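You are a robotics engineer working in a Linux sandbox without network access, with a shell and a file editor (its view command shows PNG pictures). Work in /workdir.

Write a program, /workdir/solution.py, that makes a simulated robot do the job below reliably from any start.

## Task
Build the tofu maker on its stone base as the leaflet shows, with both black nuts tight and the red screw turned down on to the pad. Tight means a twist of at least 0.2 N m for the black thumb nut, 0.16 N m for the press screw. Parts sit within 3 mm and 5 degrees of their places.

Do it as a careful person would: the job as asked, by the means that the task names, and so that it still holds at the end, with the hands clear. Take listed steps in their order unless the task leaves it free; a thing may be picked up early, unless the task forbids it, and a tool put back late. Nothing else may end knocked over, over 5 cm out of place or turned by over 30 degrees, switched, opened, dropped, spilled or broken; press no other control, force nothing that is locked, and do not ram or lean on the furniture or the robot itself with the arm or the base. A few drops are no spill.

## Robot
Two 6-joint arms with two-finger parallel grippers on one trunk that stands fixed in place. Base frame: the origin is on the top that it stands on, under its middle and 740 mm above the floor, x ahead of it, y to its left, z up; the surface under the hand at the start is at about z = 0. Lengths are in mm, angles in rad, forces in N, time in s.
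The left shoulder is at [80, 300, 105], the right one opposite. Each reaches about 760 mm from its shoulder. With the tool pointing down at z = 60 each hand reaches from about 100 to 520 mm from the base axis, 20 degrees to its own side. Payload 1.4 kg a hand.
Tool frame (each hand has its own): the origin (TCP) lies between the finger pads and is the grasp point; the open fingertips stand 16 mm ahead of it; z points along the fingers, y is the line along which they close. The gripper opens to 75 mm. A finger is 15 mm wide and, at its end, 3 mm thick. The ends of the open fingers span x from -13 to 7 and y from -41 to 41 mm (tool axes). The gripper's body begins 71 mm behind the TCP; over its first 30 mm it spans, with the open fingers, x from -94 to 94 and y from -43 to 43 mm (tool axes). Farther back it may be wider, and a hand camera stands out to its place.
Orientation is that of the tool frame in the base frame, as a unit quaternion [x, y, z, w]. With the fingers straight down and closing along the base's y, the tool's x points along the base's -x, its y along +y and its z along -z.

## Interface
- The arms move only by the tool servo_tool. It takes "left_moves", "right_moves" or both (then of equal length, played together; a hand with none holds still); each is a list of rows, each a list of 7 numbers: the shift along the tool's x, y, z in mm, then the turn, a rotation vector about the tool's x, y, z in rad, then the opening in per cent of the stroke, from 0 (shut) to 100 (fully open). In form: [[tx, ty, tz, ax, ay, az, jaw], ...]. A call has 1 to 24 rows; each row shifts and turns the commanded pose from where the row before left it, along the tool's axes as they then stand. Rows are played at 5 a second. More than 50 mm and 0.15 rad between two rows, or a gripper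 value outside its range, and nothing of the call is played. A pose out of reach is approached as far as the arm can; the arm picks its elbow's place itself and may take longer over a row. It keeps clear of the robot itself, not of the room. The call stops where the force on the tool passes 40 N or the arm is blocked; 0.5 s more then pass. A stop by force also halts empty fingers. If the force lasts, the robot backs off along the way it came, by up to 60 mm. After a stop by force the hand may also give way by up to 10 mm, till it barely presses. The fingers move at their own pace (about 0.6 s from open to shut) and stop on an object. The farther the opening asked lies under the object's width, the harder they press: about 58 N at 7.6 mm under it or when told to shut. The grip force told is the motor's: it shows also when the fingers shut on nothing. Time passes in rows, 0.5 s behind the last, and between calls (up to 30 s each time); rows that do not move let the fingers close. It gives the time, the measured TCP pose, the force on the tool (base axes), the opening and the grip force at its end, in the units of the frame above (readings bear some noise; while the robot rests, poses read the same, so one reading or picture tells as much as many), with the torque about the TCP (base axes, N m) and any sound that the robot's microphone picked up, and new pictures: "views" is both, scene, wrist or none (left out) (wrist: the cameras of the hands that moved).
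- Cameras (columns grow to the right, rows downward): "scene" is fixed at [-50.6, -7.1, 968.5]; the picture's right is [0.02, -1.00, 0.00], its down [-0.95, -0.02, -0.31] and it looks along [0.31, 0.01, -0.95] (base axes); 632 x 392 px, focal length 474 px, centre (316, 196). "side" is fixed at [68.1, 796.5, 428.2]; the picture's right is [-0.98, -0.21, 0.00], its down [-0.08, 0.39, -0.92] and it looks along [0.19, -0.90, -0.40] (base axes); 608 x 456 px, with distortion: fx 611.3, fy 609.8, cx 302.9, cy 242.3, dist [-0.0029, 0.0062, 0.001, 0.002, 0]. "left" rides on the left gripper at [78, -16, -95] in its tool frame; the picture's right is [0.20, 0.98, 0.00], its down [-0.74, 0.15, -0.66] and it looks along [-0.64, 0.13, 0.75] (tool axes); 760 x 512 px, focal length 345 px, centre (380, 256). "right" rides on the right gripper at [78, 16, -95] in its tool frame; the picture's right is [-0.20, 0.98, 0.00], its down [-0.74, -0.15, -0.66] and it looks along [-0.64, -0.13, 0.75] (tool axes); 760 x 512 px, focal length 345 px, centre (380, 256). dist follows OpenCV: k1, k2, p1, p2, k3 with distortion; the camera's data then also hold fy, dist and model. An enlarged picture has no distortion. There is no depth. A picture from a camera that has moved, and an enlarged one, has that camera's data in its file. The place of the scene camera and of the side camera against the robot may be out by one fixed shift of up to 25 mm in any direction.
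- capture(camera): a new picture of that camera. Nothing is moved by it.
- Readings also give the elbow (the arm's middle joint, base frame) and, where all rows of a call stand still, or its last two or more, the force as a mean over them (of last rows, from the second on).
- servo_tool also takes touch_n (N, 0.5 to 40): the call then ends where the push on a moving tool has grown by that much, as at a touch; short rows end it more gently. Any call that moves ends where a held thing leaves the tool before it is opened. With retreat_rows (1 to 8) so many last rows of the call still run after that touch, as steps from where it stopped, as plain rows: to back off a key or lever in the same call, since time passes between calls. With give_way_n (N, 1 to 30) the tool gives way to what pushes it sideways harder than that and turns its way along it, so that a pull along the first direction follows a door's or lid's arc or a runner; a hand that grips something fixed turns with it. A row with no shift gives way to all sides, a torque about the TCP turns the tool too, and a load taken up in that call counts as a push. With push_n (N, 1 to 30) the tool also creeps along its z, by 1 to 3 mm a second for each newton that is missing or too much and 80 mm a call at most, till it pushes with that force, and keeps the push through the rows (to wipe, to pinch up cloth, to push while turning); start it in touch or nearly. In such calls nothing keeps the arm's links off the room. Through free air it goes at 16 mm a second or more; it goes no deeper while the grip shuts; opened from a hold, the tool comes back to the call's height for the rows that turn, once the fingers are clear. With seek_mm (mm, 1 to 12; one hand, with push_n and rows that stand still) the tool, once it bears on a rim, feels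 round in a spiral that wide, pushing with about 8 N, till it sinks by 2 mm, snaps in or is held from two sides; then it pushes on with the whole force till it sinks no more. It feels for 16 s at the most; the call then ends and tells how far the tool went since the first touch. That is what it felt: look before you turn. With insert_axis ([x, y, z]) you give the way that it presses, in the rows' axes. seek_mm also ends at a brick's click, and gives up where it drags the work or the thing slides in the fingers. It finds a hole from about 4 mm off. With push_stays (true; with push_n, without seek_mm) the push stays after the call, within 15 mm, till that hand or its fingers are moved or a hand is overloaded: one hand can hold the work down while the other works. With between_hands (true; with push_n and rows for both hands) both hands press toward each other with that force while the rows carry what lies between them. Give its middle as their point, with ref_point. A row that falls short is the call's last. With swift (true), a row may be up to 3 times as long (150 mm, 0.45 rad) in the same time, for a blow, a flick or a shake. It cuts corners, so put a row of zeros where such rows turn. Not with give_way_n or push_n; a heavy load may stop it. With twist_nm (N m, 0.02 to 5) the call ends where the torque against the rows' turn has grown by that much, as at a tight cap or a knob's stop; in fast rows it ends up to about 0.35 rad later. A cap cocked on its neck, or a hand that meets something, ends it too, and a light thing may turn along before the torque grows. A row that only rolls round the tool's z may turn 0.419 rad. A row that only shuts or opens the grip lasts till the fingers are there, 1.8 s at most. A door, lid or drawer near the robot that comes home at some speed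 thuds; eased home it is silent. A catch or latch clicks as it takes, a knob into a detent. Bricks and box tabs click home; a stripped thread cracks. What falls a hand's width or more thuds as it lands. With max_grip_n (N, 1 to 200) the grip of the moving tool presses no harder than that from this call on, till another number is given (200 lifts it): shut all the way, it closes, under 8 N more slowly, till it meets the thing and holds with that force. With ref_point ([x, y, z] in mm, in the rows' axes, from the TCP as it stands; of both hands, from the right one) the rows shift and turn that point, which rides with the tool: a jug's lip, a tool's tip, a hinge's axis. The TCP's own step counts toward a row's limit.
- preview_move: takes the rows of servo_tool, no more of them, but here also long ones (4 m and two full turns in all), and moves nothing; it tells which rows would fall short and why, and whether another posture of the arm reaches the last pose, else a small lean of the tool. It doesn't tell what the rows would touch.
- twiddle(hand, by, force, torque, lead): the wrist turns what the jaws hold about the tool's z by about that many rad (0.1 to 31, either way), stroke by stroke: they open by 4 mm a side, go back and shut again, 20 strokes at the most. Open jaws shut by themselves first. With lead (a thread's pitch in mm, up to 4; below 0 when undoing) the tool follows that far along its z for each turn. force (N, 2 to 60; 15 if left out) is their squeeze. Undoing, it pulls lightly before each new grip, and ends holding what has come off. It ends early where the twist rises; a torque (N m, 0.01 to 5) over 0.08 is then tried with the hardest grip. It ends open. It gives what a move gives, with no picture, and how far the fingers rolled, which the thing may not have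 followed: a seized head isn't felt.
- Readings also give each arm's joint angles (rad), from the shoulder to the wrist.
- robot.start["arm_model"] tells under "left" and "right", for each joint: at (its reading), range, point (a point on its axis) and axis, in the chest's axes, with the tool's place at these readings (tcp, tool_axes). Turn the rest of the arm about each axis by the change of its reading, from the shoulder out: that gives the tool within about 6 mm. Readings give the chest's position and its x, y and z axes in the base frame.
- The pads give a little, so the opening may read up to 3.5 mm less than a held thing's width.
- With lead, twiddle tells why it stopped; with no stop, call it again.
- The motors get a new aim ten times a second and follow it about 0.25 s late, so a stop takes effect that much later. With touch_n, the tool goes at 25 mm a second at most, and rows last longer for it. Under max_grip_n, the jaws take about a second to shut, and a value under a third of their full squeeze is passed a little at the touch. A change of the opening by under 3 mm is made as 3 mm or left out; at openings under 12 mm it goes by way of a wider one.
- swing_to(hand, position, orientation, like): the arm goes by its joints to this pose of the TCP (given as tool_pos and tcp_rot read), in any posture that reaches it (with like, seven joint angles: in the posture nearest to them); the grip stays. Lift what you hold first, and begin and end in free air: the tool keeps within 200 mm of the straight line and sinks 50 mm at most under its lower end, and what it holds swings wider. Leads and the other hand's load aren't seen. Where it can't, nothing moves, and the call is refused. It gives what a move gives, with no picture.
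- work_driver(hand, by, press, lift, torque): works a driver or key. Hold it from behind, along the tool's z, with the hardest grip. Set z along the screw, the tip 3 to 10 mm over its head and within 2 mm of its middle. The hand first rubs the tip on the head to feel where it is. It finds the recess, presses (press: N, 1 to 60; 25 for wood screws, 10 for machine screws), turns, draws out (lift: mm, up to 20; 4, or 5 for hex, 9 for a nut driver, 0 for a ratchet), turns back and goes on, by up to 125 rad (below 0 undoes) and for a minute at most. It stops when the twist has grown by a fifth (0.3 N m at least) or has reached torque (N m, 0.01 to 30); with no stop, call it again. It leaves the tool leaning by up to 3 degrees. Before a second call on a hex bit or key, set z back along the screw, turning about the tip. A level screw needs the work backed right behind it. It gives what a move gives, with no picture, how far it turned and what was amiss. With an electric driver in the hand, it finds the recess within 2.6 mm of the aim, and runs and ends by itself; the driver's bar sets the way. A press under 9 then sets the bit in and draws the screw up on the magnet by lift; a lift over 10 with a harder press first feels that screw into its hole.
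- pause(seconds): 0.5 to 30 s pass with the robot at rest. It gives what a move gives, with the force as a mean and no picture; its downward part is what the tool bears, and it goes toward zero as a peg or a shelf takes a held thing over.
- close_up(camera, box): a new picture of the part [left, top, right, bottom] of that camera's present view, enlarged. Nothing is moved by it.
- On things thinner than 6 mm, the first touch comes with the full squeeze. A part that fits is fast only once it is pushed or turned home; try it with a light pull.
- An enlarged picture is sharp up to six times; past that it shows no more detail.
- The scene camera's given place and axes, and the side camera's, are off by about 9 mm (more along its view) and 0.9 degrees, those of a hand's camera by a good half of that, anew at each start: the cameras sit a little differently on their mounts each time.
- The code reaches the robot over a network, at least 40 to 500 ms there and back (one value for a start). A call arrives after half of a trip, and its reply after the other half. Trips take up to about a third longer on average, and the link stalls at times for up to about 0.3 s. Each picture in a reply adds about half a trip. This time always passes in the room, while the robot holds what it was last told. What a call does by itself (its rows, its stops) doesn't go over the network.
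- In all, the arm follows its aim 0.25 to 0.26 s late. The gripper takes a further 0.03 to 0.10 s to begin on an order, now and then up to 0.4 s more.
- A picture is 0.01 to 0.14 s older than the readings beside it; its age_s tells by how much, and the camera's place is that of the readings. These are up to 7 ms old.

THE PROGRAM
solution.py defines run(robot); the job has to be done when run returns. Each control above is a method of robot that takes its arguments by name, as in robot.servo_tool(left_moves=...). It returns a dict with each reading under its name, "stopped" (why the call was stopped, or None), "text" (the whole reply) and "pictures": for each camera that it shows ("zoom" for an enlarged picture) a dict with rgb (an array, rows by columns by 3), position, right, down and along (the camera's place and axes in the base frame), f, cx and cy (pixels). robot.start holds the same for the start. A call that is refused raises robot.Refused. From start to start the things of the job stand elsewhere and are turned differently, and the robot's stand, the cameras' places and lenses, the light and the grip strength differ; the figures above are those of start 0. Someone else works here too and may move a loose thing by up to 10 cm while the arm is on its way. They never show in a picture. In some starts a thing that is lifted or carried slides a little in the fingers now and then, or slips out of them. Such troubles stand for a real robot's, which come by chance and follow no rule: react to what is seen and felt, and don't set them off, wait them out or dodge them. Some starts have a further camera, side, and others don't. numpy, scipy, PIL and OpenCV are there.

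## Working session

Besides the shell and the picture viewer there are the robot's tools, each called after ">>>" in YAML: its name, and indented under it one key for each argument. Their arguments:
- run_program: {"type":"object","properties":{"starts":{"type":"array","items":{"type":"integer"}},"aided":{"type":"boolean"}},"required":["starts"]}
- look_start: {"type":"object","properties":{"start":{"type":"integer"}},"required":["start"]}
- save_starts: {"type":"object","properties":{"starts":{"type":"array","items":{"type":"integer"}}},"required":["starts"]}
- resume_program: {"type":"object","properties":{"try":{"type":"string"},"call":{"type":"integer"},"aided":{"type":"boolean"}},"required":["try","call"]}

Start 0 reads:
t: 0.0
left_tool_pos: [398.2, 297.7, 112.6]
left_tcp_rot: [0.005, 1.0, 0.003, -0.005]
left_wrist_force: [-0.1, -0.8, 0.1]
left_ft_torque: [0.0, -0.04, -0.01]
left_opening: 75.0
left_grip_force: 0.0
left_joint angles: [0.009, 0.442, 0.0, 1.335, 1.375, 1.576, -0.002]
left_elbow: [193.1, 299.2, 344.0]
right_tool_pos: [396.5, -295.7, 119.1]
right_tcp_rot: [0.001, 1.0, 0.004, -0.017]
right_wrist_force: [0.1, 0.0, -0.5]
right_ft_torque: [0.02, 0.01, 0.01]
right_opening: 75.0
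right_grip_force: 0.0
right_joint angles: [0.007, 0.459, 0.0, 1.288, 1.429, 1.564, 0.01]
right_elbow: [197.0, -299.1, 341.9]
chest position: [-0.0, -0.0, 105.2]
chest axes: [[1.0, 0.0, 0.0], [0.0, 1.0, 0.0], [0.0, 0.0, 1.0]]
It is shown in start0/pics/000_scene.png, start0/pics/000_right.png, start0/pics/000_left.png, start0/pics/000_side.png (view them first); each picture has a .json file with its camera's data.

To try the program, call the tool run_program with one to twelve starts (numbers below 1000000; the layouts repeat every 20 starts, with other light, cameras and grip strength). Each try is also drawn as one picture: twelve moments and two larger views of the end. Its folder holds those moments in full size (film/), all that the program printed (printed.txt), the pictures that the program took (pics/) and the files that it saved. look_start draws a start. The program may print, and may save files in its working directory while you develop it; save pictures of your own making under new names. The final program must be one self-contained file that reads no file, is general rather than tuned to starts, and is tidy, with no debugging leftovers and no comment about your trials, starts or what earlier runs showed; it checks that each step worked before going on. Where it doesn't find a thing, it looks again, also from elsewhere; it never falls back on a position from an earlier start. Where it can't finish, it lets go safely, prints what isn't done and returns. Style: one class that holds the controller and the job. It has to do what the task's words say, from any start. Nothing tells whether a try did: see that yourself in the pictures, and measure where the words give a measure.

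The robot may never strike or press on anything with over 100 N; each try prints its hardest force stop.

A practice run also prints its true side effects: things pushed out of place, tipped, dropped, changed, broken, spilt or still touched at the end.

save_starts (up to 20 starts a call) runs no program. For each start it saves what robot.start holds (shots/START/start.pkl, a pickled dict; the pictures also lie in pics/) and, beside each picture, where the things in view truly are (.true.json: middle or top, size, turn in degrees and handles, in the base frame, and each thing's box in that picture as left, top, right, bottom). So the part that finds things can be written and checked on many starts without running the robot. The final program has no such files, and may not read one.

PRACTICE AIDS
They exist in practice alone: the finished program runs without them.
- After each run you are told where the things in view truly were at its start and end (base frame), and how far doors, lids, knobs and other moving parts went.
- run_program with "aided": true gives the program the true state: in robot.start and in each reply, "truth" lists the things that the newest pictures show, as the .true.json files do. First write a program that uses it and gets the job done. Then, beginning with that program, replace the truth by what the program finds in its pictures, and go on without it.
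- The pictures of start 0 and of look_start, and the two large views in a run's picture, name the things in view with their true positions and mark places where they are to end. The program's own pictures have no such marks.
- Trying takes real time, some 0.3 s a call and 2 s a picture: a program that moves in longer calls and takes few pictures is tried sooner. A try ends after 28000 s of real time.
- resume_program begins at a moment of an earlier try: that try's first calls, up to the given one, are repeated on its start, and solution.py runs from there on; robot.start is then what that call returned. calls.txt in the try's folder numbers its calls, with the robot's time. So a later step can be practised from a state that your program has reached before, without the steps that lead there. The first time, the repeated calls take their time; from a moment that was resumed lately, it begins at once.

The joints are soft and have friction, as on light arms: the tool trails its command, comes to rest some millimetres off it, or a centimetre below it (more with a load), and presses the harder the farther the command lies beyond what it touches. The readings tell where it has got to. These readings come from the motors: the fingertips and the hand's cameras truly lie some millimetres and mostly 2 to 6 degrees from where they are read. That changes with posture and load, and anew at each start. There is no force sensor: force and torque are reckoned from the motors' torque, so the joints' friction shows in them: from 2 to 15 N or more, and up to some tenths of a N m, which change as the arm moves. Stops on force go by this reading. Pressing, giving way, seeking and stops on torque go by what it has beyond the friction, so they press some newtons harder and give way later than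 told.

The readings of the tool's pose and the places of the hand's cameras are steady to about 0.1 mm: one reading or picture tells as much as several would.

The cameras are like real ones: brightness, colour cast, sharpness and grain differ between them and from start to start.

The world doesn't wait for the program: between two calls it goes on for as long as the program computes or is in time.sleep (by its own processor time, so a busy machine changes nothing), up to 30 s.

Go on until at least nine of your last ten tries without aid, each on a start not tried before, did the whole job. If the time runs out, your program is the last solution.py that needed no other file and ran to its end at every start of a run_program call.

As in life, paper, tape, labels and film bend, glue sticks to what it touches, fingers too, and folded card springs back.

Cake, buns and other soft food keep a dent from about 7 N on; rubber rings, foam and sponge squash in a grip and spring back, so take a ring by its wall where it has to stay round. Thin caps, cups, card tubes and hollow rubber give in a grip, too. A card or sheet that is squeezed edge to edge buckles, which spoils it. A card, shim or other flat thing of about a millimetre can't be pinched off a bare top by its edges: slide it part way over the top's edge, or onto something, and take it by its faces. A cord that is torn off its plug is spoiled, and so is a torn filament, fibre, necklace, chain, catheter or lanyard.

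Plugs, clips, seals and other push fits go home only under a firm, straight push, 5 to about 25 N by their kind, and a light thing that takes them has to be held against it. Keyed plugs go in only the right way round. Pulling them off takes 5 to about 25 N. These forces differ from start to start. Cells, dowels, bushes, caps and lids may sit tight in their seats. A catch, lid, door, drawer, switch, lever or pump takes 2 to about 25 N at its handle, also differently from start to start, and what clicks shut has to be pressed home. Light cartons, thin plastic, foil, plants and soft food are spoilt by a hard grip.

```bash
cd /workdir; ls -laR . | head -50; cat start0/pics/*.json; nproc; free -g; python3 -V; pip list 2>/dev/null
```

```text
.:
total 16
drwxr-xr-x  4 agent agent 4096 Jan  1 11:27 .
drwxr-xr-x 22 root  root  4096 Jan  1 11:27 ..
drwxr-xr-x  2 agent agent 4096 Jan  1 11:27 pics
drwxr-xr-x  3 agent agent 4096 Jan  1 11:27 start0

./pics:
total 8
drwxr-xr-x 2 agent agent 4096 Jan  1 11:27 .
drwxr-xr-x 4 agent agent 4096 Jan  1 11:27 ..

./start0:
total 12
drwxr-xr-x 3 agent agent 4096 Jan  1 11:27 .
drwxr-xr-x 4 agent agent 4096 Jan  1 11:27 ..
drwxr-xr-x 2 agent agent 4096 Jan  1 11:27 pics

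./start0/pics:
total 1756
drwxr-xr-x 2 agent agent   4096 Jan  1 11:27 .
drwxr-xr-x 3 agent agent   4096 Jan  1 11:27 ..
-rw-r--r-- 1 agent agent    195 Jan  1  1970 000_left.json
-rw-r--r-- 1 agent agent 460573 Jan  1  1970 000_left.png
-rw-r--r-- 1 agent agent    197 Jan  1  1970 000_right.json
-rw-r--r-- 1 agent agent 484378 Jan  1  1970 000_right.png
-rw-r--r-- 1 agent agent    194 Jan  1  1970 000_scene.json
-rw-r--r-- 1 agent agent 410967 Jan  1  1970 000_scene.png
-rw-r--r-- 1 agent agent    269 Jan  1  1970 000_side.json
-rw-r--r-- 1 agent agent 408921 Jan  1  1970 000_side.png
{"position": [321.3, 281.4, 208.5], "right": [-0.1926, 0.9813, 0.0064], "down": [0.7484, 0.1427, 0.6477], "along": [0.6347, 0.1295, -0.7618], "f": 345.0, "cx": 380.0, "cy": 256.0, "age_s": 0.029}{"position": [321.6, -281.1, 216.0], "right": [0.2048, 0.9788, -0.0014], "down": [0.7616, -0.1585, 0.6284], "along": [0.6149, -0.1298, -0.7778], "f": 345.0, "cx": 380.0, "cy": 256.0, "age_s": 0.03}{"position": [-50.6, -7.1, 968.5], "right": [0.0241, -0.9997, 0.0], "down": [-0.9499, -0.0229, -0.3117], "along": [0.3116, 0.0075, -0.9502], "f": 473.6, "cx": 316.0, "cy": 196.0, "age_s": 0.117}{"position": [68.1, 796.5, 428.2], "right": [-0.9783, -0.2071, 0.0], "down": [-0.0823, 0.3888, -0.9177], "along": [0.19, -0.8978, -0.3974], "f": 611.3, "cx": 302.9, "cy": 242.3, "fy": 609.8, "dist": [-0.0029, 0.0062, 0.001, 0.002, 0], "model": "radial", "age_s": 0.061}2
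               total        used        free      shared  buff/cache   available
Mem:               3           0           3           0           0           3
Swap:              0           0           0
Python 3.13.15
```

View /workdir/start0/pics/000_scene.png

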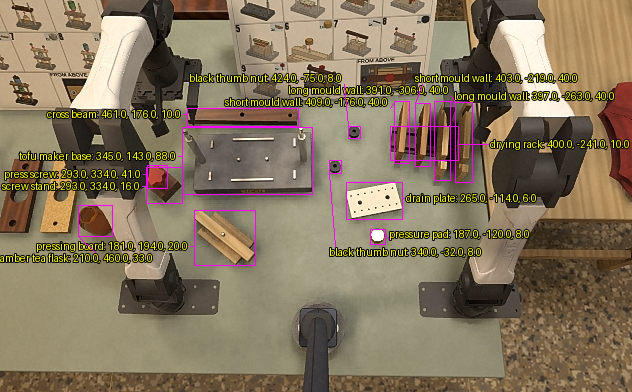

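View /workdir/start0/pics/000_right.png

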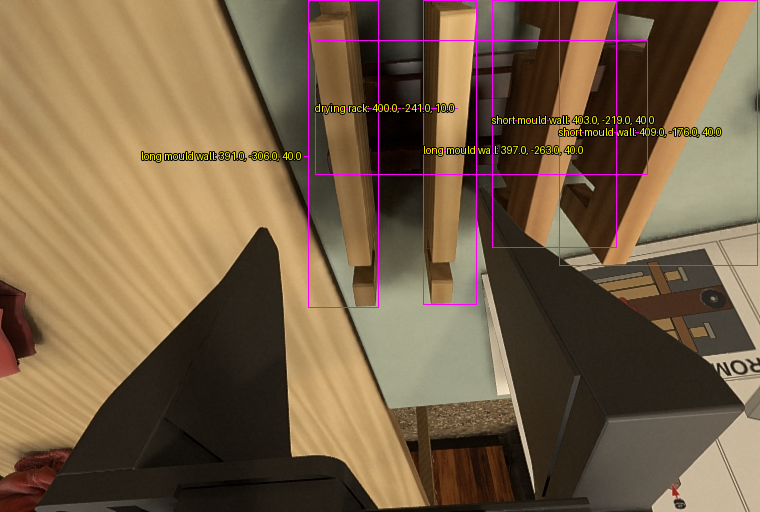

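View /workdir/start0/pics/000_left.png

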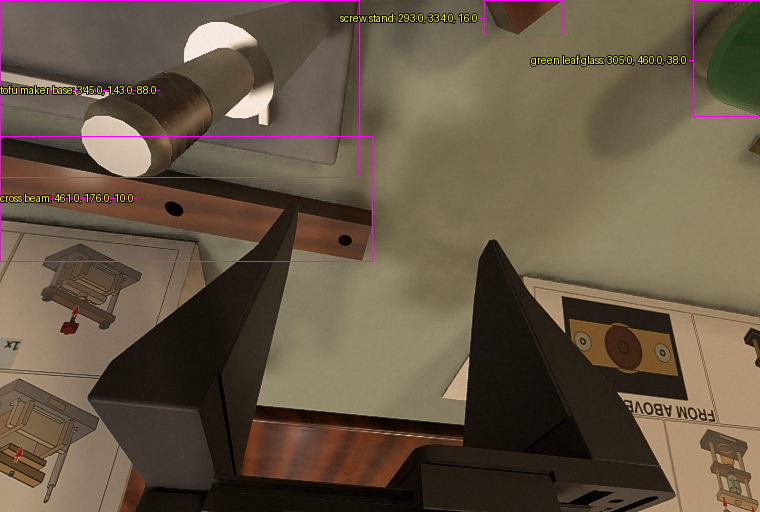

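View /workdir/start0/pics/000_side.png

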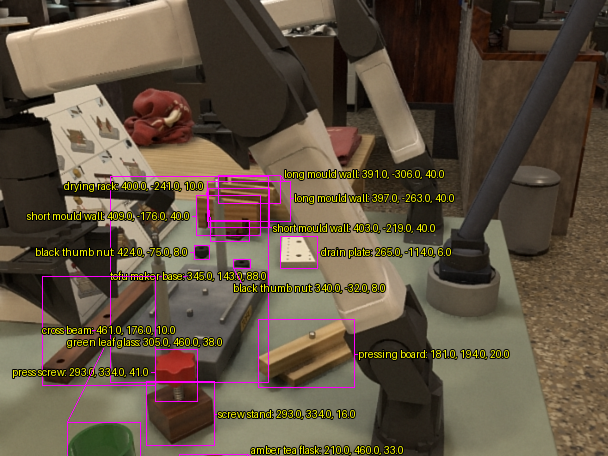

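>>> save_starts:
  starts: [0,1,2,3,4,5,6,7,8,9,10,11,12,13,14,15,16,17,18,19]

```text
shots/0: start.pkl, pics/000_scene.true.json, pics/000_right.true.json, pics/000_left.true.json, pics/000_side.true.json
shots/1: start.pkl, pics/000_scene.true.json, pics/000_right.true.json, pics/000_left.true.json, pics/000_side.true.json
shots/2: start.pkl, pics/000_scene.true.json, pics/000_right.true.json, pics/000_left.true.json, pics/000_side.true.json
shots/3: start.pkl, pics/000_scene.true.json, pics/000_right.true.json, pics/000_left.true.json, pics/000_side.true.json
shots/4: start.pkl, pics/000_scene.true.json, pics/000_right.true.json, pics/000_left.true.json, pics/000_side.true.json
shots/5: start.pkl, pics/000_scene.true.json, pics/000_right.true.json, pics/000_left.true.json, pics/000_side.true.json
shots/6: start.pkl, pics/000_scene.true.json, pics/000_right.true.json, pics/000_left.true.json, pics/000_side.true.json
shots/7: start.pkl, pics/000_scene.true.json, pics/000_right.true.json, pics/000_left.true.json, pics/000_side.true.json
shots/8: start.pkl, pics/000_scene.true.json, pics/000_right.true.json, pics/000_left.true.json, pics/000_side.true.json
shots/9: start.pkl, pics/000_scene.true.json, pics/000_right.true.json, pics/000_left.true.json, pics/000_side.true.json
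shots/10: start.pkl, pics/000_scene.true.json, pics/000_right.true.json, pics/000_left.true.json, pics/000_side.true.json
shots/11: start.pkl, pics/000_scene.true.json, pics/000_right.true.json, pics/000_left.true.json, pics/000_side.true.json
shots/12: start.pkl, pics/000_scene.true.json, pics/000_right.true.json, pics/000_left.true.json, pics/000_side.true.json
shots/13: start.pkl, pics/000_scene.true.json, pics/000_right.true.json, pics/000_left.true.json, pics/000_side.true.json
shots/14: start.pkl, pics/000_scene.true.json, pics/000_right.true.json, pics/000_left.true.json, pics/000_side.true.json
shots/15: start.pkl, pics/000_scene.true.json, pics/000_right.true.json, pics/000_left.true.json, pics/000_side.true.json
shots/16: start.pkl, pics/000_scene.true.json, pics/000_right.true.json, pics/000_left.true.json, pics/000_side.true.json
shots/17: start.pkl, pics/000_scene.true.json, pics/000_right.true.json, pics/000_left.true.json, pics/000_side.true.json
shots/18: start.pkl, pics/000_scene.true.json, pics/000_right.true.json, pics/000_left.true.json, pics/000_side.true.json
shots/19: start.pkl, pics/000_scene.true.json, pics/000_right.true.json, pics/000_left.true.json, pics/000_side.true.json
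```

```bash
cd /workdir; python3 -c "
import numpy, scipy, cv2, PIL; print(numpy.__version__, scipy.__version__, cv2.__version__, PIL.__version__)
import matplotlib"; ls shots shots/0 shots/0/pics; cat shots/0/pics/*scene.true.json
```

```text
2.3.5 1.16.1 4.12.0 12.3.0
shots:
0
1
10
11
12
13
14
15
16
17
18
19
2
3
4
5
6
7
8
9

shots/0:
pics
start.pkl

shots/0/pics:
000_left.json
000_left.png
000_left.true.json
000_right.json
000_right.png
000_right.true.json
000_scene.json
000_scene.png
000_scene.true.json
000_side.json
000_side.png
000_side.true.json
{"time_s": 0.0, "things": [{"name": "tofu maker base", "centre": [345.0, 143.0, 88.0], "size": [250.0, 130.0, 176.0], "yaw": -88.0, "tilt": 0, "foot_top_z": [0.0, 176.0], "box": [182, 127, 312, 194]}, {"name": "drain plate", "centre": [265.0, -114.0, 6.0], "size": [108.0, 60.0, 12.0], "yaw": -78.0, "tilt": 0, "foot_top_z": [0.0, 12.0], "box": [346, 182, 402, 219]}, {"name": "long mould wall", "centre": [397.0, -263.0, 40.0], "size": [170.0, 12.0, 60.0], "yaw": -8.0, "tilt": 0, "foot_top_z": [10.0, 70.0], "box": [434, 101, 450, 180]}, {"name": "short mould wall", "centre": [409.0, -176.0, 40.0], "size": [120.0, 12.0, 60.0], "yaw": -8.0, "tilt": 0, "foot_top_z": [10.0, 70.0], "box": [394, 101, 409, 163]}, {"name": "long mould wall", "centre": [391.0, -306.0, 40.0], "size": [170.0, 12.0, 60.0], "yaw": -8.0, "tilt": 0, "foot_top_z": [10.0, 70.0], "box": [455, 102, 472, 182]}, {"name": "short mould wall", "centre": [403.0, -219.0, 40.0], "size": [120.0, 12.0, 60.0], "yaw": -8.0, "tilt": 0, "foot_top_z": [10.0, 70.0], "box": [415, 103, 430, 166]}, {"name": "pressing board", "centre": [181.0, 194.0, 20.0], "size": [148.0, 59.0, 40.0], "yaw": -127.0, "tilt": 0, "foot_top_z": [0.0, 40.0], "box": [194, 210, 255, 265]}, {"name": "pressure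 pad", "centre": [187.0, -120.0, 8.0], "size": [28.0, 28.0, 16.0], "yaw": -113.0, "tilt": 0, "foot_top_z": [0.0, 16.0], "box": [370, 229, 385, 244]}, {"name": "cross beam", "centre": [461.0, 176.0, 10.0], "size": [246.0, 30.0, 20.0], "yaw": -91.0, "tilt": 0, "foot_top_z": [0.0, 20.0], "box": [187, 108, 298, 126]}, {"name": "black thumb nut", "centre": [340.0, -32.0, 8.0], "size": [26.0, 26.0, 16.0], "yaw": -119.0, "tilt": 0, "foot_top_z": [0.0, 16.0], "box": [329, 160, 341, 173]}, {"name": "black thumb nut", "centre": [424.0, -75.0, 8.0], "size": [26.0, 26.0, 16.0], "yaw": -83.0, "tilt": 0, "foot_top_z": [0.0, 16.0], "box": [348, 126, 360, 138]}, {"name": "press screw", "centre": [293.0, 334.0, 41.0], "size": [44.0, 39.0, 70.0], "yaw": -129.0, "tilt": 0, "foot_top_z": [6.0, 76.0], "box": [147, 165, 167, 188]}, {"name": "drying rack", "centre": [400.0, -241.0, 10.0], "size": [60.0, 168.0, 20.0], "yaw": -8.0, "tilt": 0, "foot_top_z": [0.0, 20.0], "box": [390, 126, 458, 160]}, {"name": "screw stand", "centre": [293.0, 334.0, 16.0], "size": [50.0, 50.0, 32.0], "yaw": -129.0, "tilt": 0, "foot_top_z": [0.0, 32.0], "box": [146, 167, 182, 203]}, {"name": "green leaf glass", "centre": [305.0, 460.0, 38.0], "size": [52.0, 52.0, 76.0], "yaw": -90.0, "tilt": 0, "foot_top_z": [0.0, 76.0]}, {"name": "amber tea flask", "centre": [210.0, 460.0, 33.0], "size": [56.0, 56.0, 66.0], "yaw": -90.0, "tilt": 0, "foot_top_z": [0.0, 66.0], "box": [78, 205, 112, 236]}]}Traceback (most recent call last):
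  File "<string>", line 3, in <module>
    import matplotlib
ModuleNotFoundError: No module named 'matplotlib'
```

```bash
cd /workdir; mkdir -p tmp; cat > tmp/mont.py <<'E'
import cv2, numpy as np, sys
def mont(files, cols, out, scale=1.0):
    ims=[cv2.imread(f) if isinstance(f,str) else f for f in files]
    ims=[cv2.resize(i,None,fx=scale,fy=scale,interpolation=cv2.INTER_AREA if scale<1 else cv2.INTER_CUBIC) for i in ims]
    h=max(i.shape[0] for i in ims); w=max(i.shape[1] for i in ims)
    rows=(len(ims)+cols-1)//cols
    M=np.zeros((rows*h,cols*w,3),np.uint8)
    for k,i in enumerate(ims):
        M[k//cols*h:k//cols*h+i.shape[0],k%cols*w:k%cols*w+i.shape[1]]=i
    cv2.imwrite(out,M)
if __name__=="__main__":
    mont(sys.argv[4:],int(sys.argv[2]),sys.argv[1],float(sys.argv[3]))
E
python3 tmp/mont.py tmp/a.png 3 1 shots/{0,1,2,3,4,5,6,7,8}/pics/000_scene.png
python3 tmp/mont.py tmp/b.png 3 1 shots/{9,10,11,12,13,14,15,16,17,18,19}/pics/000_scene.png
python3 - <<'E'
import pickle,json
s=pickle.load(open('/workdir/shots/0/start.pkl','rb'))
for k,v in s.items():
    if k=='pictures':
        for c,p in v.items(): print(c,{a:(b if a!='rgb' else b.shape) for a,b in p.items()})
    else: print(k,v)
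E
```

```text
stopped None
text t: 0.0
left_tool_pos: [398.2, 297.7, 112.6]
left_tcp_rot: [0.005, 1.0, 0.003, -0.005]
left_wrist_force: [-0.1, -0.8, 0.1]
left_ft_torque: [0.0, -0.04, -0.01]
left_opening: 75.0
left_grip_force: 0.0
left_joint angles: [0.009, 0.442, 0.0, 1.335, 1.375, 1.576, -0.002]
left_elbow: [193.1, 299.2, 344.0]
right_tool_pos: [396.5, -295.7, 119.1]
right_tcp_rot: [0.001, 1.0, 0.004, -0.017]
right_wrist_force: [0.1, 0.0, -0.5]
right_ft_torque: [0.02, 0.01, 0.01]
right_opening: 75.0
right_grip_force: 0.0
right_joint angles: [0.007, 0.459, 0.0, 1.288, 1.429, 1.564, 0.01]
right_elbow: [197.0, -299.1, 341.9]
chest position: [-0.0, -0.0, 105.2]
chest axes: [[1.0, 0.0, 0.0], [0.0, 1.0, 0.0], [0.0, 0.0, 1.0]]
t 0.0
left_tool_pos [398.2, 297.7, 112.6]
left_tcp_rot [0.005, 1.0, 0.003, -0.005]
left_wrist_force [-0.1, -0.8, 0.1]
left_ft_torque [0.0, -0.04, -0.01]
left_opening 75.0
left_grip_force 0.0
left_joint angles [0.009, 0.442, 0.0, 1.335, 1.375, 1.576, -0.002]
left_elbow [193.1, 299.2, 344.0]
right_tool_pos [396.5, -295.7, 119.1]
right_tcp_rot [0.001, 1.0, 0.004, -0.017]
right_wrist_force [0.1, 0.0, -0.5]
right_ft_torque [0.02, 0.01, 0.01]
right_opening 75.0
right_grip_force 0.0
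right_joint angles [0.007, 0.459, 0.0, 1.288, 1.429, 1.564, 0.01]
right_elbow [197.0, -299.1, 341.9]
chest position [-0.0, -0.0, 105.2]
chest axes [[1.0, 0.0, 0.0], [0.0, 1.0, 0.0], [0.0, 0.0, 1.0]]
scene {'position': array([-50.6,  -7.1, 968.5]), 'right': array([ 0.0241, -0.9997,  0.    ]), 'down': array([-0.9499, -0.0229, -0.3117]), 'along': array([ 0.3116,  0.0075, -0.9502]), 'f': 473.6, 'cx': 316.0, 'cy': 196.0, 'age_s': 0.117, 'rgb': (392, 632, 3)}
right {'position': array([ 321.6, -281.1,  216. ]), 'right': array([ 0.2048,  0.9788, -0.0014]), 'down': array([ 0.7616, -0.1585,  0.6284]), 'along': array([ 0.6149, -0.1298, -0.7778]), 'f': 345.0, 'cx': 380.0, 'cy': 256.0, 'age_s': 0.03, 'rgb': (512, 760, 3)}
left {'position': array([321.3, 281.4, 208.5]), 'right': array([-0.1926,  0.9813,  0.0064]), 'down': array([0.7484, 0.1427, 0.6477]), 'along': array([ 0.6347,  0.1295, -0.7618]), 'f': 345.0, 'cx': 380.0, 'cy': 256.0, 'age_s': 0.029, 'rgb': (512, 760, 3)}
side {'position': array([ 68.1, 796.5, 428.2]), 'right': array([-0.9783, -0.2071,  0.    ]), 'down': array([-0.0823,  0.3888, -0.9177]), 'along': array([ 0.19  , -0.8978, -0.3974]), 'f': 611.3, 'cx': 302.9, 'cy': 242.3, 'fy': 609.8, 'dist': array([-0.0029,  0.0062,  0.001 ,  0.002 ,  0.    ]), 'model': 'radial', 'age_s': 0.061, 'rgb': (456, 608, 3)}
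arm_model {'left': {'at': [0.00942, 0.44139, 0.0, 1.33465, 1.37619, 1.57568, -0.00157], 'range': [[-2.58309, 3.01942], [-1.53589, 2.05949], [0.0, 0.0], [0.03491, 3.05433], [-1.53589, 1.53589], [0.03491, 3.10669], [-2.05949, 2.05949]], 'point': [[60.0, 300.0, -40.9], [80.0, 299.8, 0.0], [80.0, 299.8, 0.0], [192.8, 298.7, 238.7], [444.9, 296.3, 247.5], [483.6, 296.0, 173.1], [443.7, 296.5, 138.3]], 'axis': [[0.0, 0.0, -1.0], [0.0095, 1.0, 0.0], [0.0, 0.0, 0.0], [0.0095, 1.0, 0.0], [0.0095, 1.0, 0.0], [0.9999, -0.0095, -0.0106], [0.0106, -0.005, 0.9999]], 'slides': [False, False, False, False, False, False, False], 'tcp': [398.3, 297.7, 7.7], 'tool_axes': [[-0.9999, 0.0111, 0.0106], [0.0112, 0.9999, 0.0049], [-0.0106, 0.005, -0.9999]]}, 'right': {'at': [0.00768, 0.4592, 0.0, 1.28788, 1.4289, 1.56312, 0.01012], 'range': [[-2.58309, 3.01942], [-1.53589, 2.05949], [0.0, 0.0], [0.03491, 3.05433], [-1.53589, 1.53589], [0.03491, 3.10669], [-2.05949, 2.05949]], 'point': [[60.0, -300.0, -40.9], [80.0, -299.8, 0.0], [80.0, -299.8, 0.0], [197.0, -298.9, 236.7], [448.7, -297.0, 252.8], [485.7, -296.7, 177.5], [445.0, -296.8, 143.6]], 'axis': [[0.0, 0.0, 1.0], [-0.0077, 1.0, 0.0], [0.0, 0.0, 0.0], [-0.0077, 1.0, 0.0], [-0.0077, 1.0, 0.0], [-0.9994, -0.0077, 0.0343], [-0.0344, 0.0073, -0.9994]], 'slides': [False, False, False, False, False, False, False], 'tcp': [396.5, -295.7, 14.2], 'tool_axes': [[-0.9994, 0.0024, 0.0344], [0.0027, 1.0, 0.0073], [-0.0344, 0.0073, -0.9994]]}}
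```

View /workdir/tmp/a.png

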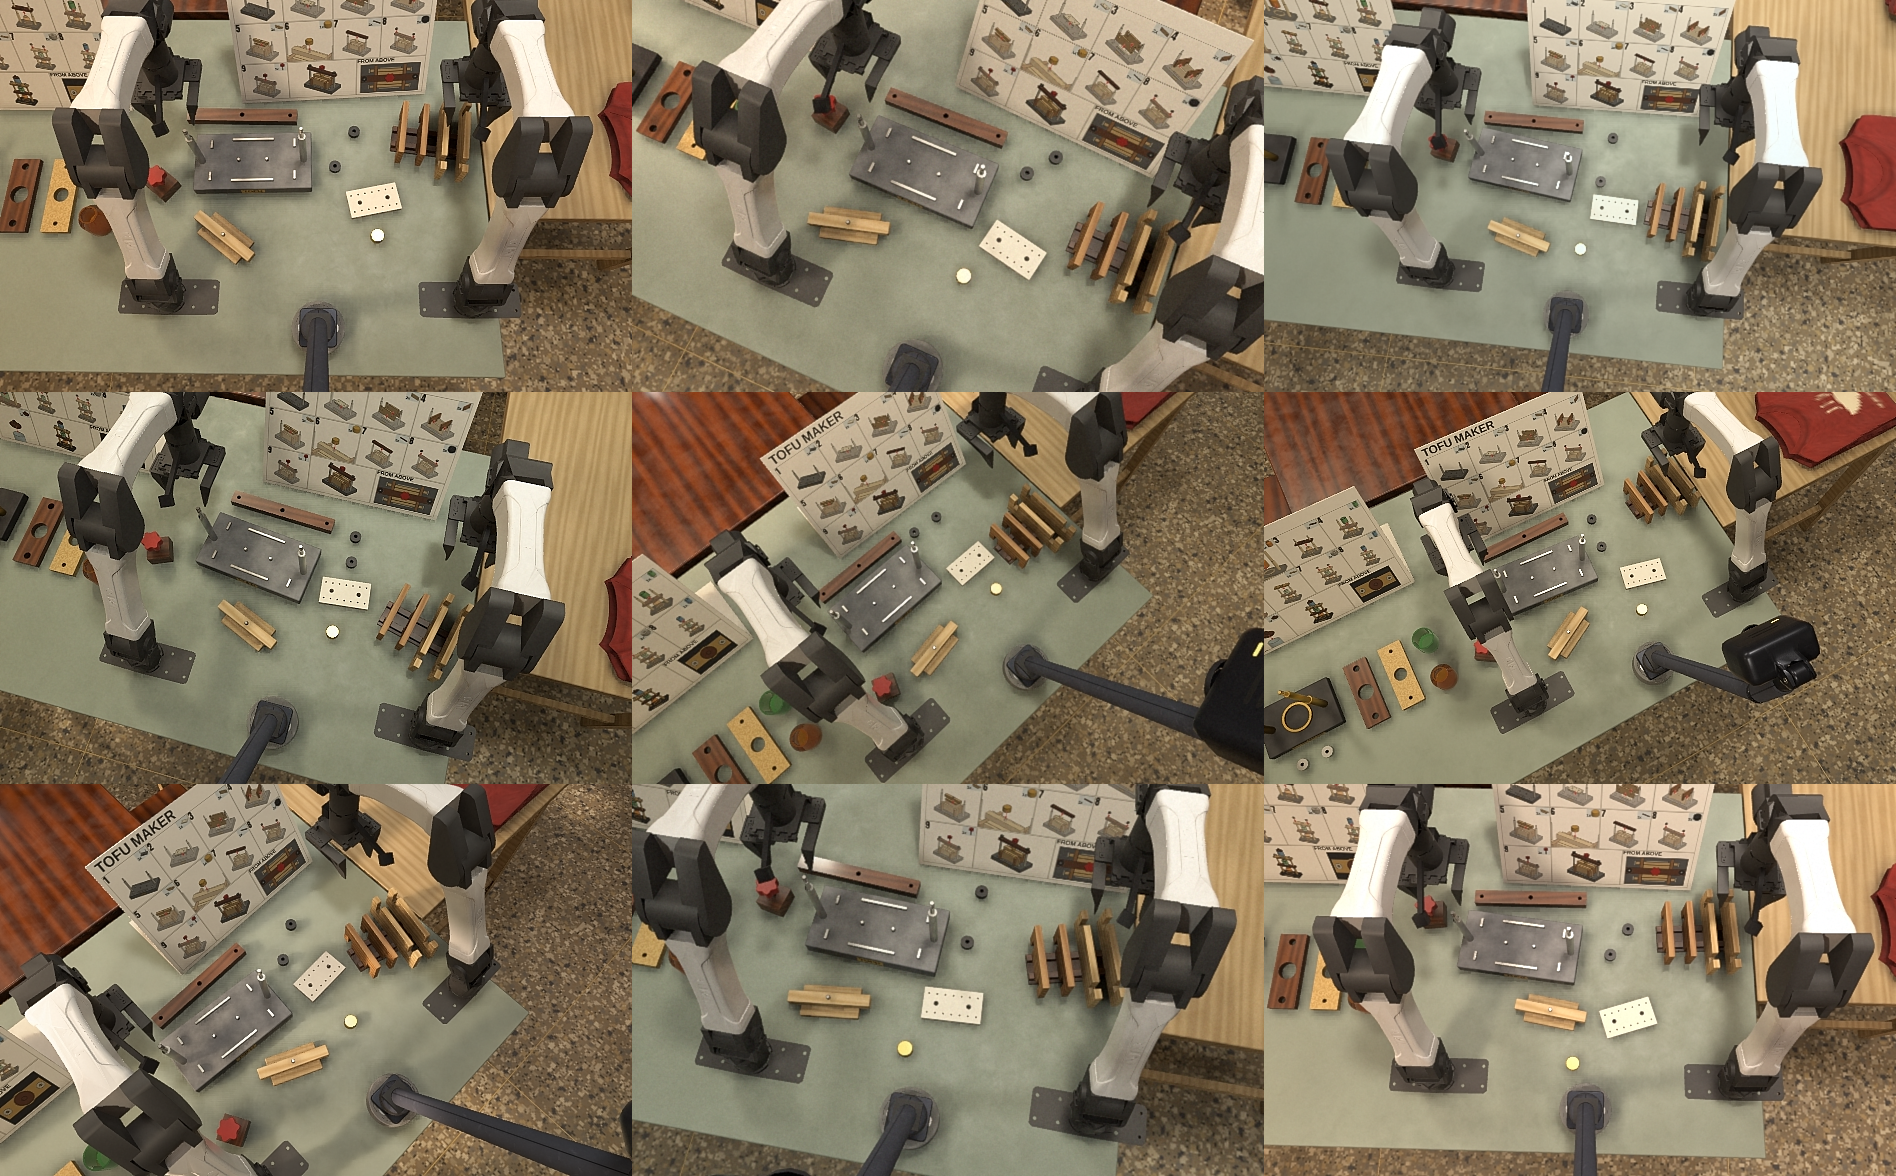

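View /workdir/tmp/b.png

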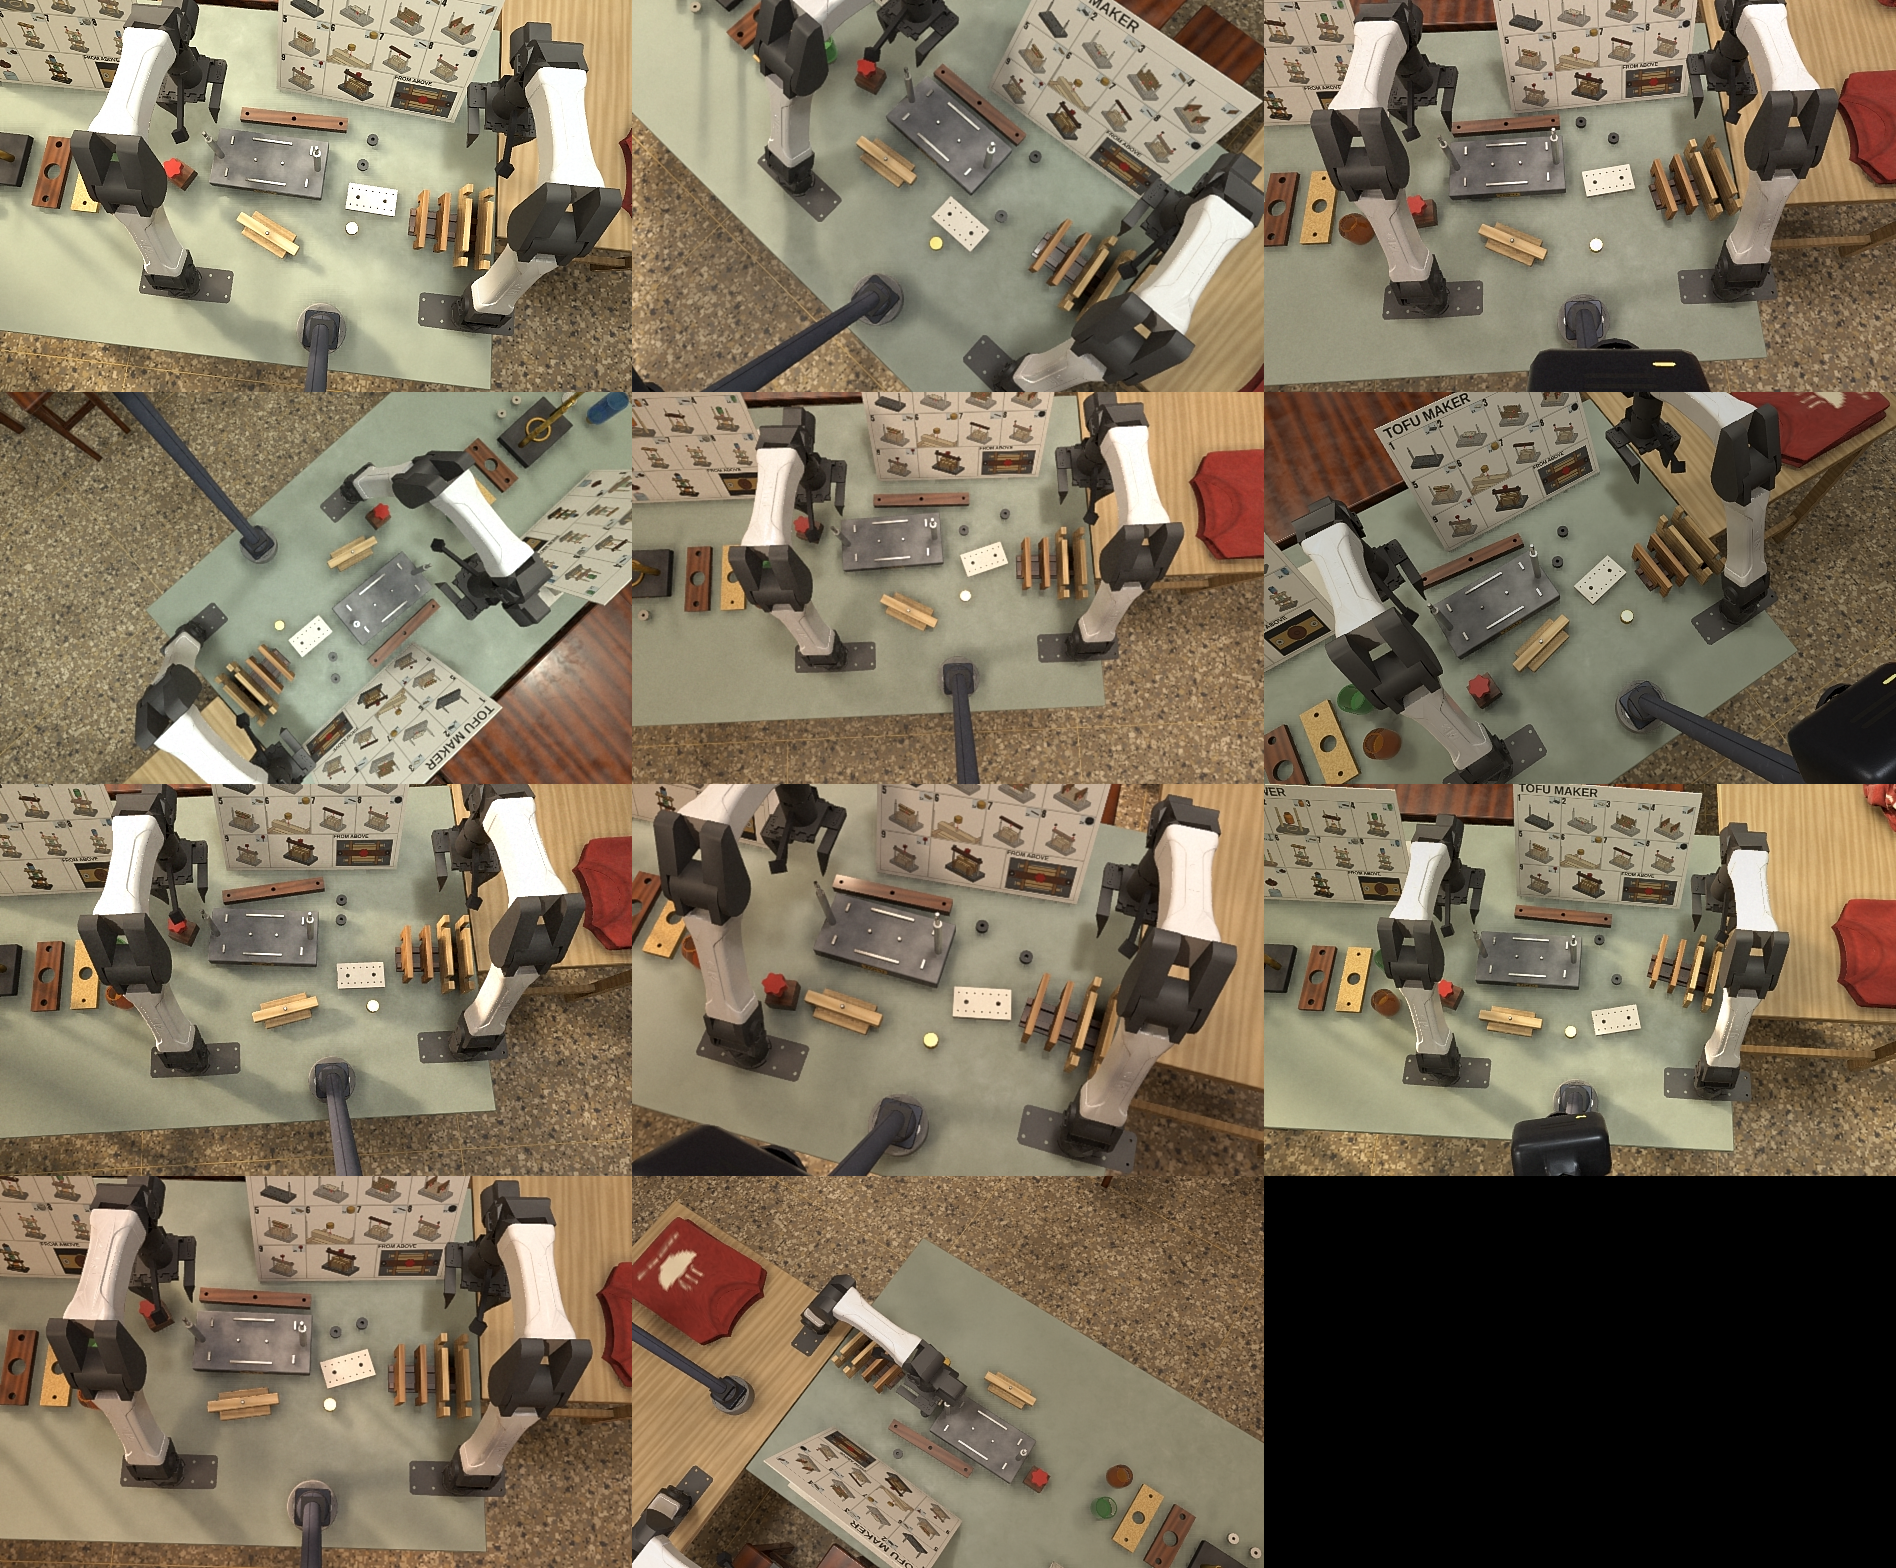

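```bash
cd /workdir; python3 - <<'E'
import pickle,json,glob
short={'tofu maker base':'base','drain plate':'drain','long mould wall':'long','short mould wall':'short','pressing board':'board','pressure pad':'pad','cross beam':'beam','black thumb nut':'nut','press screw':'screw','drying rack':'rack'}
for i in range(20):
    s=pickle.load(open(f'shots/{i}/start.pkl','rb'))
    th={}
    for f in glob.glob(f'shots/{i}/pics/*.true.json'):
        for t in json.load(open(f))['things']:
            th[(t['name'],tuple(t['centre']))]=t
    print(i, list(s['pictures']), s['left_tool_pos'], s['right_tool_pos'], s['pictures']['scene']['position'], s['pictures']['scene']['f'])
    print('   ', ' '.join(f"{short.get(t['name'],t['name'][:9])}({t['centre'][0]:.0f},{t['centre'][1]:.0f};{t['yaw']:.0f})" for t in sorted(th.values(),key=lambda t:t['name']) if t['name'] not in('screw stand','drying rack')))
import collections
sz=collections.defaultdict(set)
for f in glob.glob('shots/*/pics/*.true.json'):
    for t in json.load(open(f))['things']: sz[t['name']].add((tuple(t['size']),tuple(t['foot_top_z'])))
for k,v in sz.items(): print(k,v)
E
```

```text
0 ['scene', 'right', 'left', 'side'] [398.2, 297.7, 112.6] [396.5, -295.7, 119.1] [-50.6  -7.1 968.5] 473.6
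    amber tea(210,460;-90) nut(340,-32;-119) nut(424,-75;-83) beam(461,176;-91) drain(265,-114;-78) green lea(305,460;-90) long(397,-263;-8) long(391,-306;-8) screw(293,334;-129) board(181,194;-127) pad(187,-120;-113) short(409,-176;-8) short(403,-219;-8) base(345,143;-88)
1 ['scene', 'right', 'left', 'side'] [396.3, 295.4, 106.7] [398.3, -295.4, 124.8] [ 55.  -41.4 979.9] 533.0
    amber tea(210,460;-90) nut(405,-52;-109) nut(456,-91;-97) beam(449,133;-89) drain(260,-80;-102) green lea(305,460;-90) long(324,-277;-2) long(323,-321;-2) screw(365,339;-98) board(185,210;-74) pad(181,-17;-82) short(327,-189;-2) short(325,-233;-2) base(331,126;-90)
2 ['scene', 'right', 'left', 'side'] [397.1, 296.4, 112.3] [398.3, -294.6, 121.4] [ 45.3 -41.9 986.5] 412.0
    amber tea(210,460;-90) nut(425,-68;-66) nut(312,-48;-81) beam(447,130;-90) drain(248,-87;-92) green lea(305,460;-90) long(237,-268;-7) long(232,-311;-7) screw(354,335;-100) board(161,127;-105) pad(147,-17;-107) short(249,-181;-7) short(243,-224;-7) base(334,134;-97)
3 ['scene', 'right', 'left', 'side'] [398.3, 299.8, 103.4] [395.3, -295.8, 125.3] [ 26.1 -67.2 958.8] 447.7
    amber tea(210,460;-90) nut(437,-67;-83) nut(374,-72;-103) beam(457,112;-94) drain(301,-75;-85) green lea(305,460;-90) long(254,-268;-15) long(242,-310;-15) screw(292,353;-67) board(178,110;-113) pad(210,-69;-61) short(277,-183;-15) short(265,-226;-15) base(333,131;-97)
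4 ['scene', 'right', 'left', 'side'] [396.6, 298.0, 112.0] [397.2, -295.4, 119.5] [ 32.  166.2 963.4] 414.0
    amber tea(210,460;-90) nut(427,-30;-98) nut(422,-100;-70) beam(447,130;-90) drain(271,-80;-90) green lea(305,460;-90) long(234,-258;0) long(234,-302;0) screw(176,264;-110) board(169,125;-80) pad(180,-81;-117) short(234,-170;0) short(234,-214;0) base(341,132;-89)
5 ['scene', 'right', 'left', 'side'] [397.3, 295.8, 118.8] [394.3, -295.8, 123.8] [-144.   259.5 1319.7] 538.5
    amber tea(210,460;-90) nut(414,-57;-60) nut(332,-41;-61) beam(452,125;-91) drain(216,-99;-104) green lea(305,460;-90) long(395,-271;4) long(398,-315;4) screw(223,342;-123) board(164,146;-62) pad(133,-47;-73) short(390,-183;4) short(393,-227;4) base(329,131;-95)
6 ['scene', 'right', 'left', 'side'] [396.5, 297.3, 112.5] [395.9, -295.8, 118.8] [ 38.6 186.4 950.4] 444.4
    amber tea(210,460;-90) nut(377,-52;-106) nut(430,-124;-107) beam(460,119;-88) drain(293,-84;-87) green lea(305,460;-90) long(243,-269;-13) long(233,-312;-13) screw(176,263;-60) board(191,89;-114) pad(172,-58;-62) short(262,-183;-13) short(253,-226;-13) base(339,141;-94)
7 ['scene', 'right', 'left', 'side'] [392.8, 296.6, 113.7] [398.0, -295.4, 118.6] [-53.8 -66.7 984.3] 534.9
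    nut(451,-52;-78) nut(339,-42;-101) beam(444,194;-94) drain(212,-36;-87) green lea(305,460;-90) long(333,-264;14) long(344,-307;14) screw(362,341;-102) board(180,185;-84) pad(118,33;-74) short(312,-179;14) short(323,-222;14) base(332,128;-93) tofu make(595,-125;-89)
8 ['scene', 'right', 'left', 'side'] [396.6, 297.6, 118.4] [396.1, -295.3, 125.9] [ 14.3 -14.3 989.6] 468.3
    amber tea(210,460;-90) nut(321,-47;-72) nut(380,-84;-56) beam(447,130;-90) drain(187,-85;-72) green lea(305,460;-90) long(367,-253;3) long(369,-297;3) screw(402,341;-83) board(194,75;-100) pad(90,27;-67) short(363,-165;3) short(365,-209;3) base(332,145;-97)
9 ['scene', 'right', 'left', 'side'] [397.3, 301.8, 113.5] [396.8, -295.3, 119.4] [ 77.2 -18.8 967.7] 431.8
    amber tea(210,460;-90) nut(420,-72;-83) nut(359,-55;-69) beam(450,112;-91) drain(282,-81;-93) green lea(305,460;-90) long(239,-274;-2) long(237,-318;-2) screw(292,348;-118) board(181,135;-115) pad(214,-44;-57) short(242,-186;-2) short(241,-230;-2) base(338,152;-92)
10 ['scene', 'right', 'left', 'side'] [396.4, 295.3, 112.5] [398.0, -295.4, 119.4] [ 106.8 -125.4  963.8] 470.4
    nut(439,-38;-86) nut(293,-69;-81) beam(447,130;-90) drain(224,-18;-90) green lea(305,460;-90) long(316,-269;5) long(320,-313;5) screw(329,346;-76) board(216,187;-84) pad(160,-8;-70) short(307,-182;5) short(311,-226;5) base(349,130;-90) tofu make(600,-58;-86)
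11 ['scene', 'right', 'left', 'side'] [396.9, 295.0, 113.9] [397.2, -294.9, 119.3] [-99.6  22.7 947.6] 456.2
    amber tea(210,460;-90) nut(449,-19;-80) nut(404,-91;-82) beam(448,153;-88) drain(301,-72;-82) green lea(305,460;-90) long(279,-270;12) long(288,-313;12) screw(240,328;-83) board(166,137;-115) pad(154,-35;-121) short(261,-184;12) short(270,-227;12) base(339,149;-89)
12 ['scene', 'right', 'left', 'side'] [397.2, 295.5, 124.6] [396.4, -295.4, 126.3] [261.8 -20.2 993.3] 345.9
    amber tea(210,460;-90) nut(363,-57;-64) nut(411,-91;-90) beam(447,130;-90) drain(280,-64;-93) green lea(305,460;-90) long(276,-262;4) long(278,-306;4) screw(164,298;-93) board(189,175;-103) pad(202,-107;-92) short(270,-174;4) short(273,-218;4) base(336,150;-93)
13 ['scene', 'right', 'left', 'side'] [395.7, 295.5, 112.8] [397.3, -295.3, 119.2] [  93.1    7.1 1010.4] 409.5
    amber tea(210,460;-90) nut(367,-32;-107) nut(405,-139;-69) beam(451,73;-91) drain(289,-79;-73) green lea(305,460;-90) long(263,-266;-2) long(261,-310;-2) screw(380,359;-108) board(165,113;-118) pad(197,-28;-67) short(266,-178;-2) short(264,-222;-2) base(341,151;-88)
14 ['scene', 'right', 'left', 'side'] [397.8, 295.2, 114.5] [396.8, -295.6, 119.4] [-23.5 146.6 950.1] 454.7
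    amber tea(210,460;-90) nut(424,-79;-117) nut(364,-28;-96) beam(470,136;-96) drain(277,-87;-78) green lea(305,460;-90) long(227,-272;1) long(228,-316;1) screw(196,247;-86) board(218,100;-76) pad(172,-87;-97) short(225,-184;1) short(226,-228;1) base(349,138;-89)
15 ['scene', 'right', 'left', 'side'] [396.1, 296.6, 116.7] [394.0, -295.3, 122.6] [  8.3   9.1 974.6] 426.5
    amber tea(210,460;-90) nut(421,-50;-82) nut(371,-46;-90) beam(454,113;-85) drain(233,-82;-91) green lea(305,460;-90) long(263,-274;-3) long(261,-318;-3) screw(358,326;-114) board(159,93;-78) pad(159,-104;-98) short(268,-186;-3) short(265,-230;-3) base(334,137;-95)
16 ['scene', 'right', 'left', 'side'] [398.5, 300.1, 110.4] [397.3, -294.7, 119.2] [-72.3 -84.3 949.6] 521.9
    amber tea(210,460;-90) nut(411,-47;-78) nut(368,-145;-110) beam(434,147;-89) drain(254,-85;-79) green lea(305,460;-90) long(250,-268;-6) long(246,-312;-6) screw(172,280;-82) board(173,159;-94) pad(160,-11;-64) short(259,-181;-6) short(255,-225;-6) base(330,128;-92)
17 ['scene', 'right', 'left', 'side'] [397.0, 296.6, 114.1] [399.1, -296.1, 118.5] [-157.   -12.3 1247.5] 538.5
    amber tea(210,460;-90) nut(302,-85;-89) nut(404,-39;-61) beam(465,55;-93) drain(200,-86;-78) green lea(305,460;-90) long(321,-268;-13) long(311,-311;-13) screw(237,314;-108) board(184,161;-96) pad(165,20;-95) short(341,-183;-13) short(331,-226;-13) base(338,130;-91)
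18 ['scene', 'right', 'left', 'side'] [398.8, 295.4, 111.4] [397.0, -295.7, 119.3] [ 73.7  -3.2 998.7] 460.7
    amber tea(210,460;-90) nut(367,-40;-104) nut(388,-98;-100) beam(440,139;-92) drain(286,-68;-72) green lea(305,460;-90) long(269,-262;0) long(269,-306;0) screw(390,350;-60) board(204,150;-81) pad(207,-31;-117) short(268,-174;0) short(269,-218;0) base(335,137;-91)
19 ['scene', 'right', 'left', 'side'] [396.5, 295.5, 112.4] [396.7, -295.1, 119.0] [ 700.4   36.9 1429.1] 538.5
    nut(456,121;-163) nut(452,252;-164) beam(518,181;-178) drain(418,320;-180) long(237,298;-99) long(193,305;-99) screw(789,267;180) board(606,430;-177) pad(418,397;163) short(324,284;-99) short(280,291;-99) base(614,283;-179) tofu make(477,-15;178)
tofu maker base {((250.0, 130.0, 176.0), (0.0, 176.0))}
drain plate {((108.0, 60.0, 12.0), (0.0, 12.0))}
long mould wall {((170.0, 12.0, 60.0), (10.0, 70.0))}
short mould wall {((120.0, 12.0, 60.0), (10.0, 70.0))}
pressing board {((148.0, 59.0, 40.0), (0.0, 40.0))}
pressure pad {((28.0, 28.0, 16.0), (0.0, 16.0))}
cross beam {((246.0, 30.0, 20.0), (0.0, 20.0))}
black thumb nut {((26.0, 26.0, 16.0), (0.0, 16.0))}
press screw {((44.0, 39.0, 70.0), (6.0, 76.0))}
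screw stand {((50.0, 50.0, 32.0), (0.0, 32.0))}
drying rack {((60.0, 168.0, 20.0), (0.0, 20.0))}
green leaf glass {((52.0, 52.0, 76.0), (0.0, 76.0))}
amber tea flask {((56.0, 56.0, 66.0), (0.0, 66.0))}
tofu maker leaflet {((420.0, 193.0, 265.0), (0.0, 265.0))}
```

>>> look_start:
  start: 19

```text
t: 0.0
left_tool_pos: [396.5, 295.5, 112.4]
left_tcp_rot: [-0.002, 1.0, -0.004, -0.008]
left_wrist_force: [-1.0, 0.7, -0.7]
left_ft_torque: [0.04, 0.01, 0.03]
left_opening: 74.9
left_grip_force: 0.2
left_joint angles: [0.009, 0.44, 0.0, 1.34, 1.379, 1.564, 0.012]
left_elbow: [191.9, 299.1, 343.8]
right_tool_pos: [396.7, -295.1, 119.0]
right_tcp_rot: [0.0, 1.0, 0.004, -0.017]
right_wrist_force: [-0.3, 1.0, 0.0]
right_ft_torque: [0.04, 0.0, 0.0]
right_opening: 74.9
right_grip_force: 0.1
right_joint angles: [0.009, 0.459, 0.0, 1.288, 1.426, 1.562, 0.009]
right_elbow: [197.1, -299.1, 341.9]
chest position: [-0.1, -0.1, 104.8]
chest axes: [[1.0, 0.0, 0.0], [0.0, 1.0, 0.0], [0.0, 0.0, 1.0]]
pictures: runs/002_start19/pics/000_scene.png, runs/002_start19/pics/000_right.png, runs/002_start19/pics/000_left.png, runs/002_start19/pics/000_side.png
```

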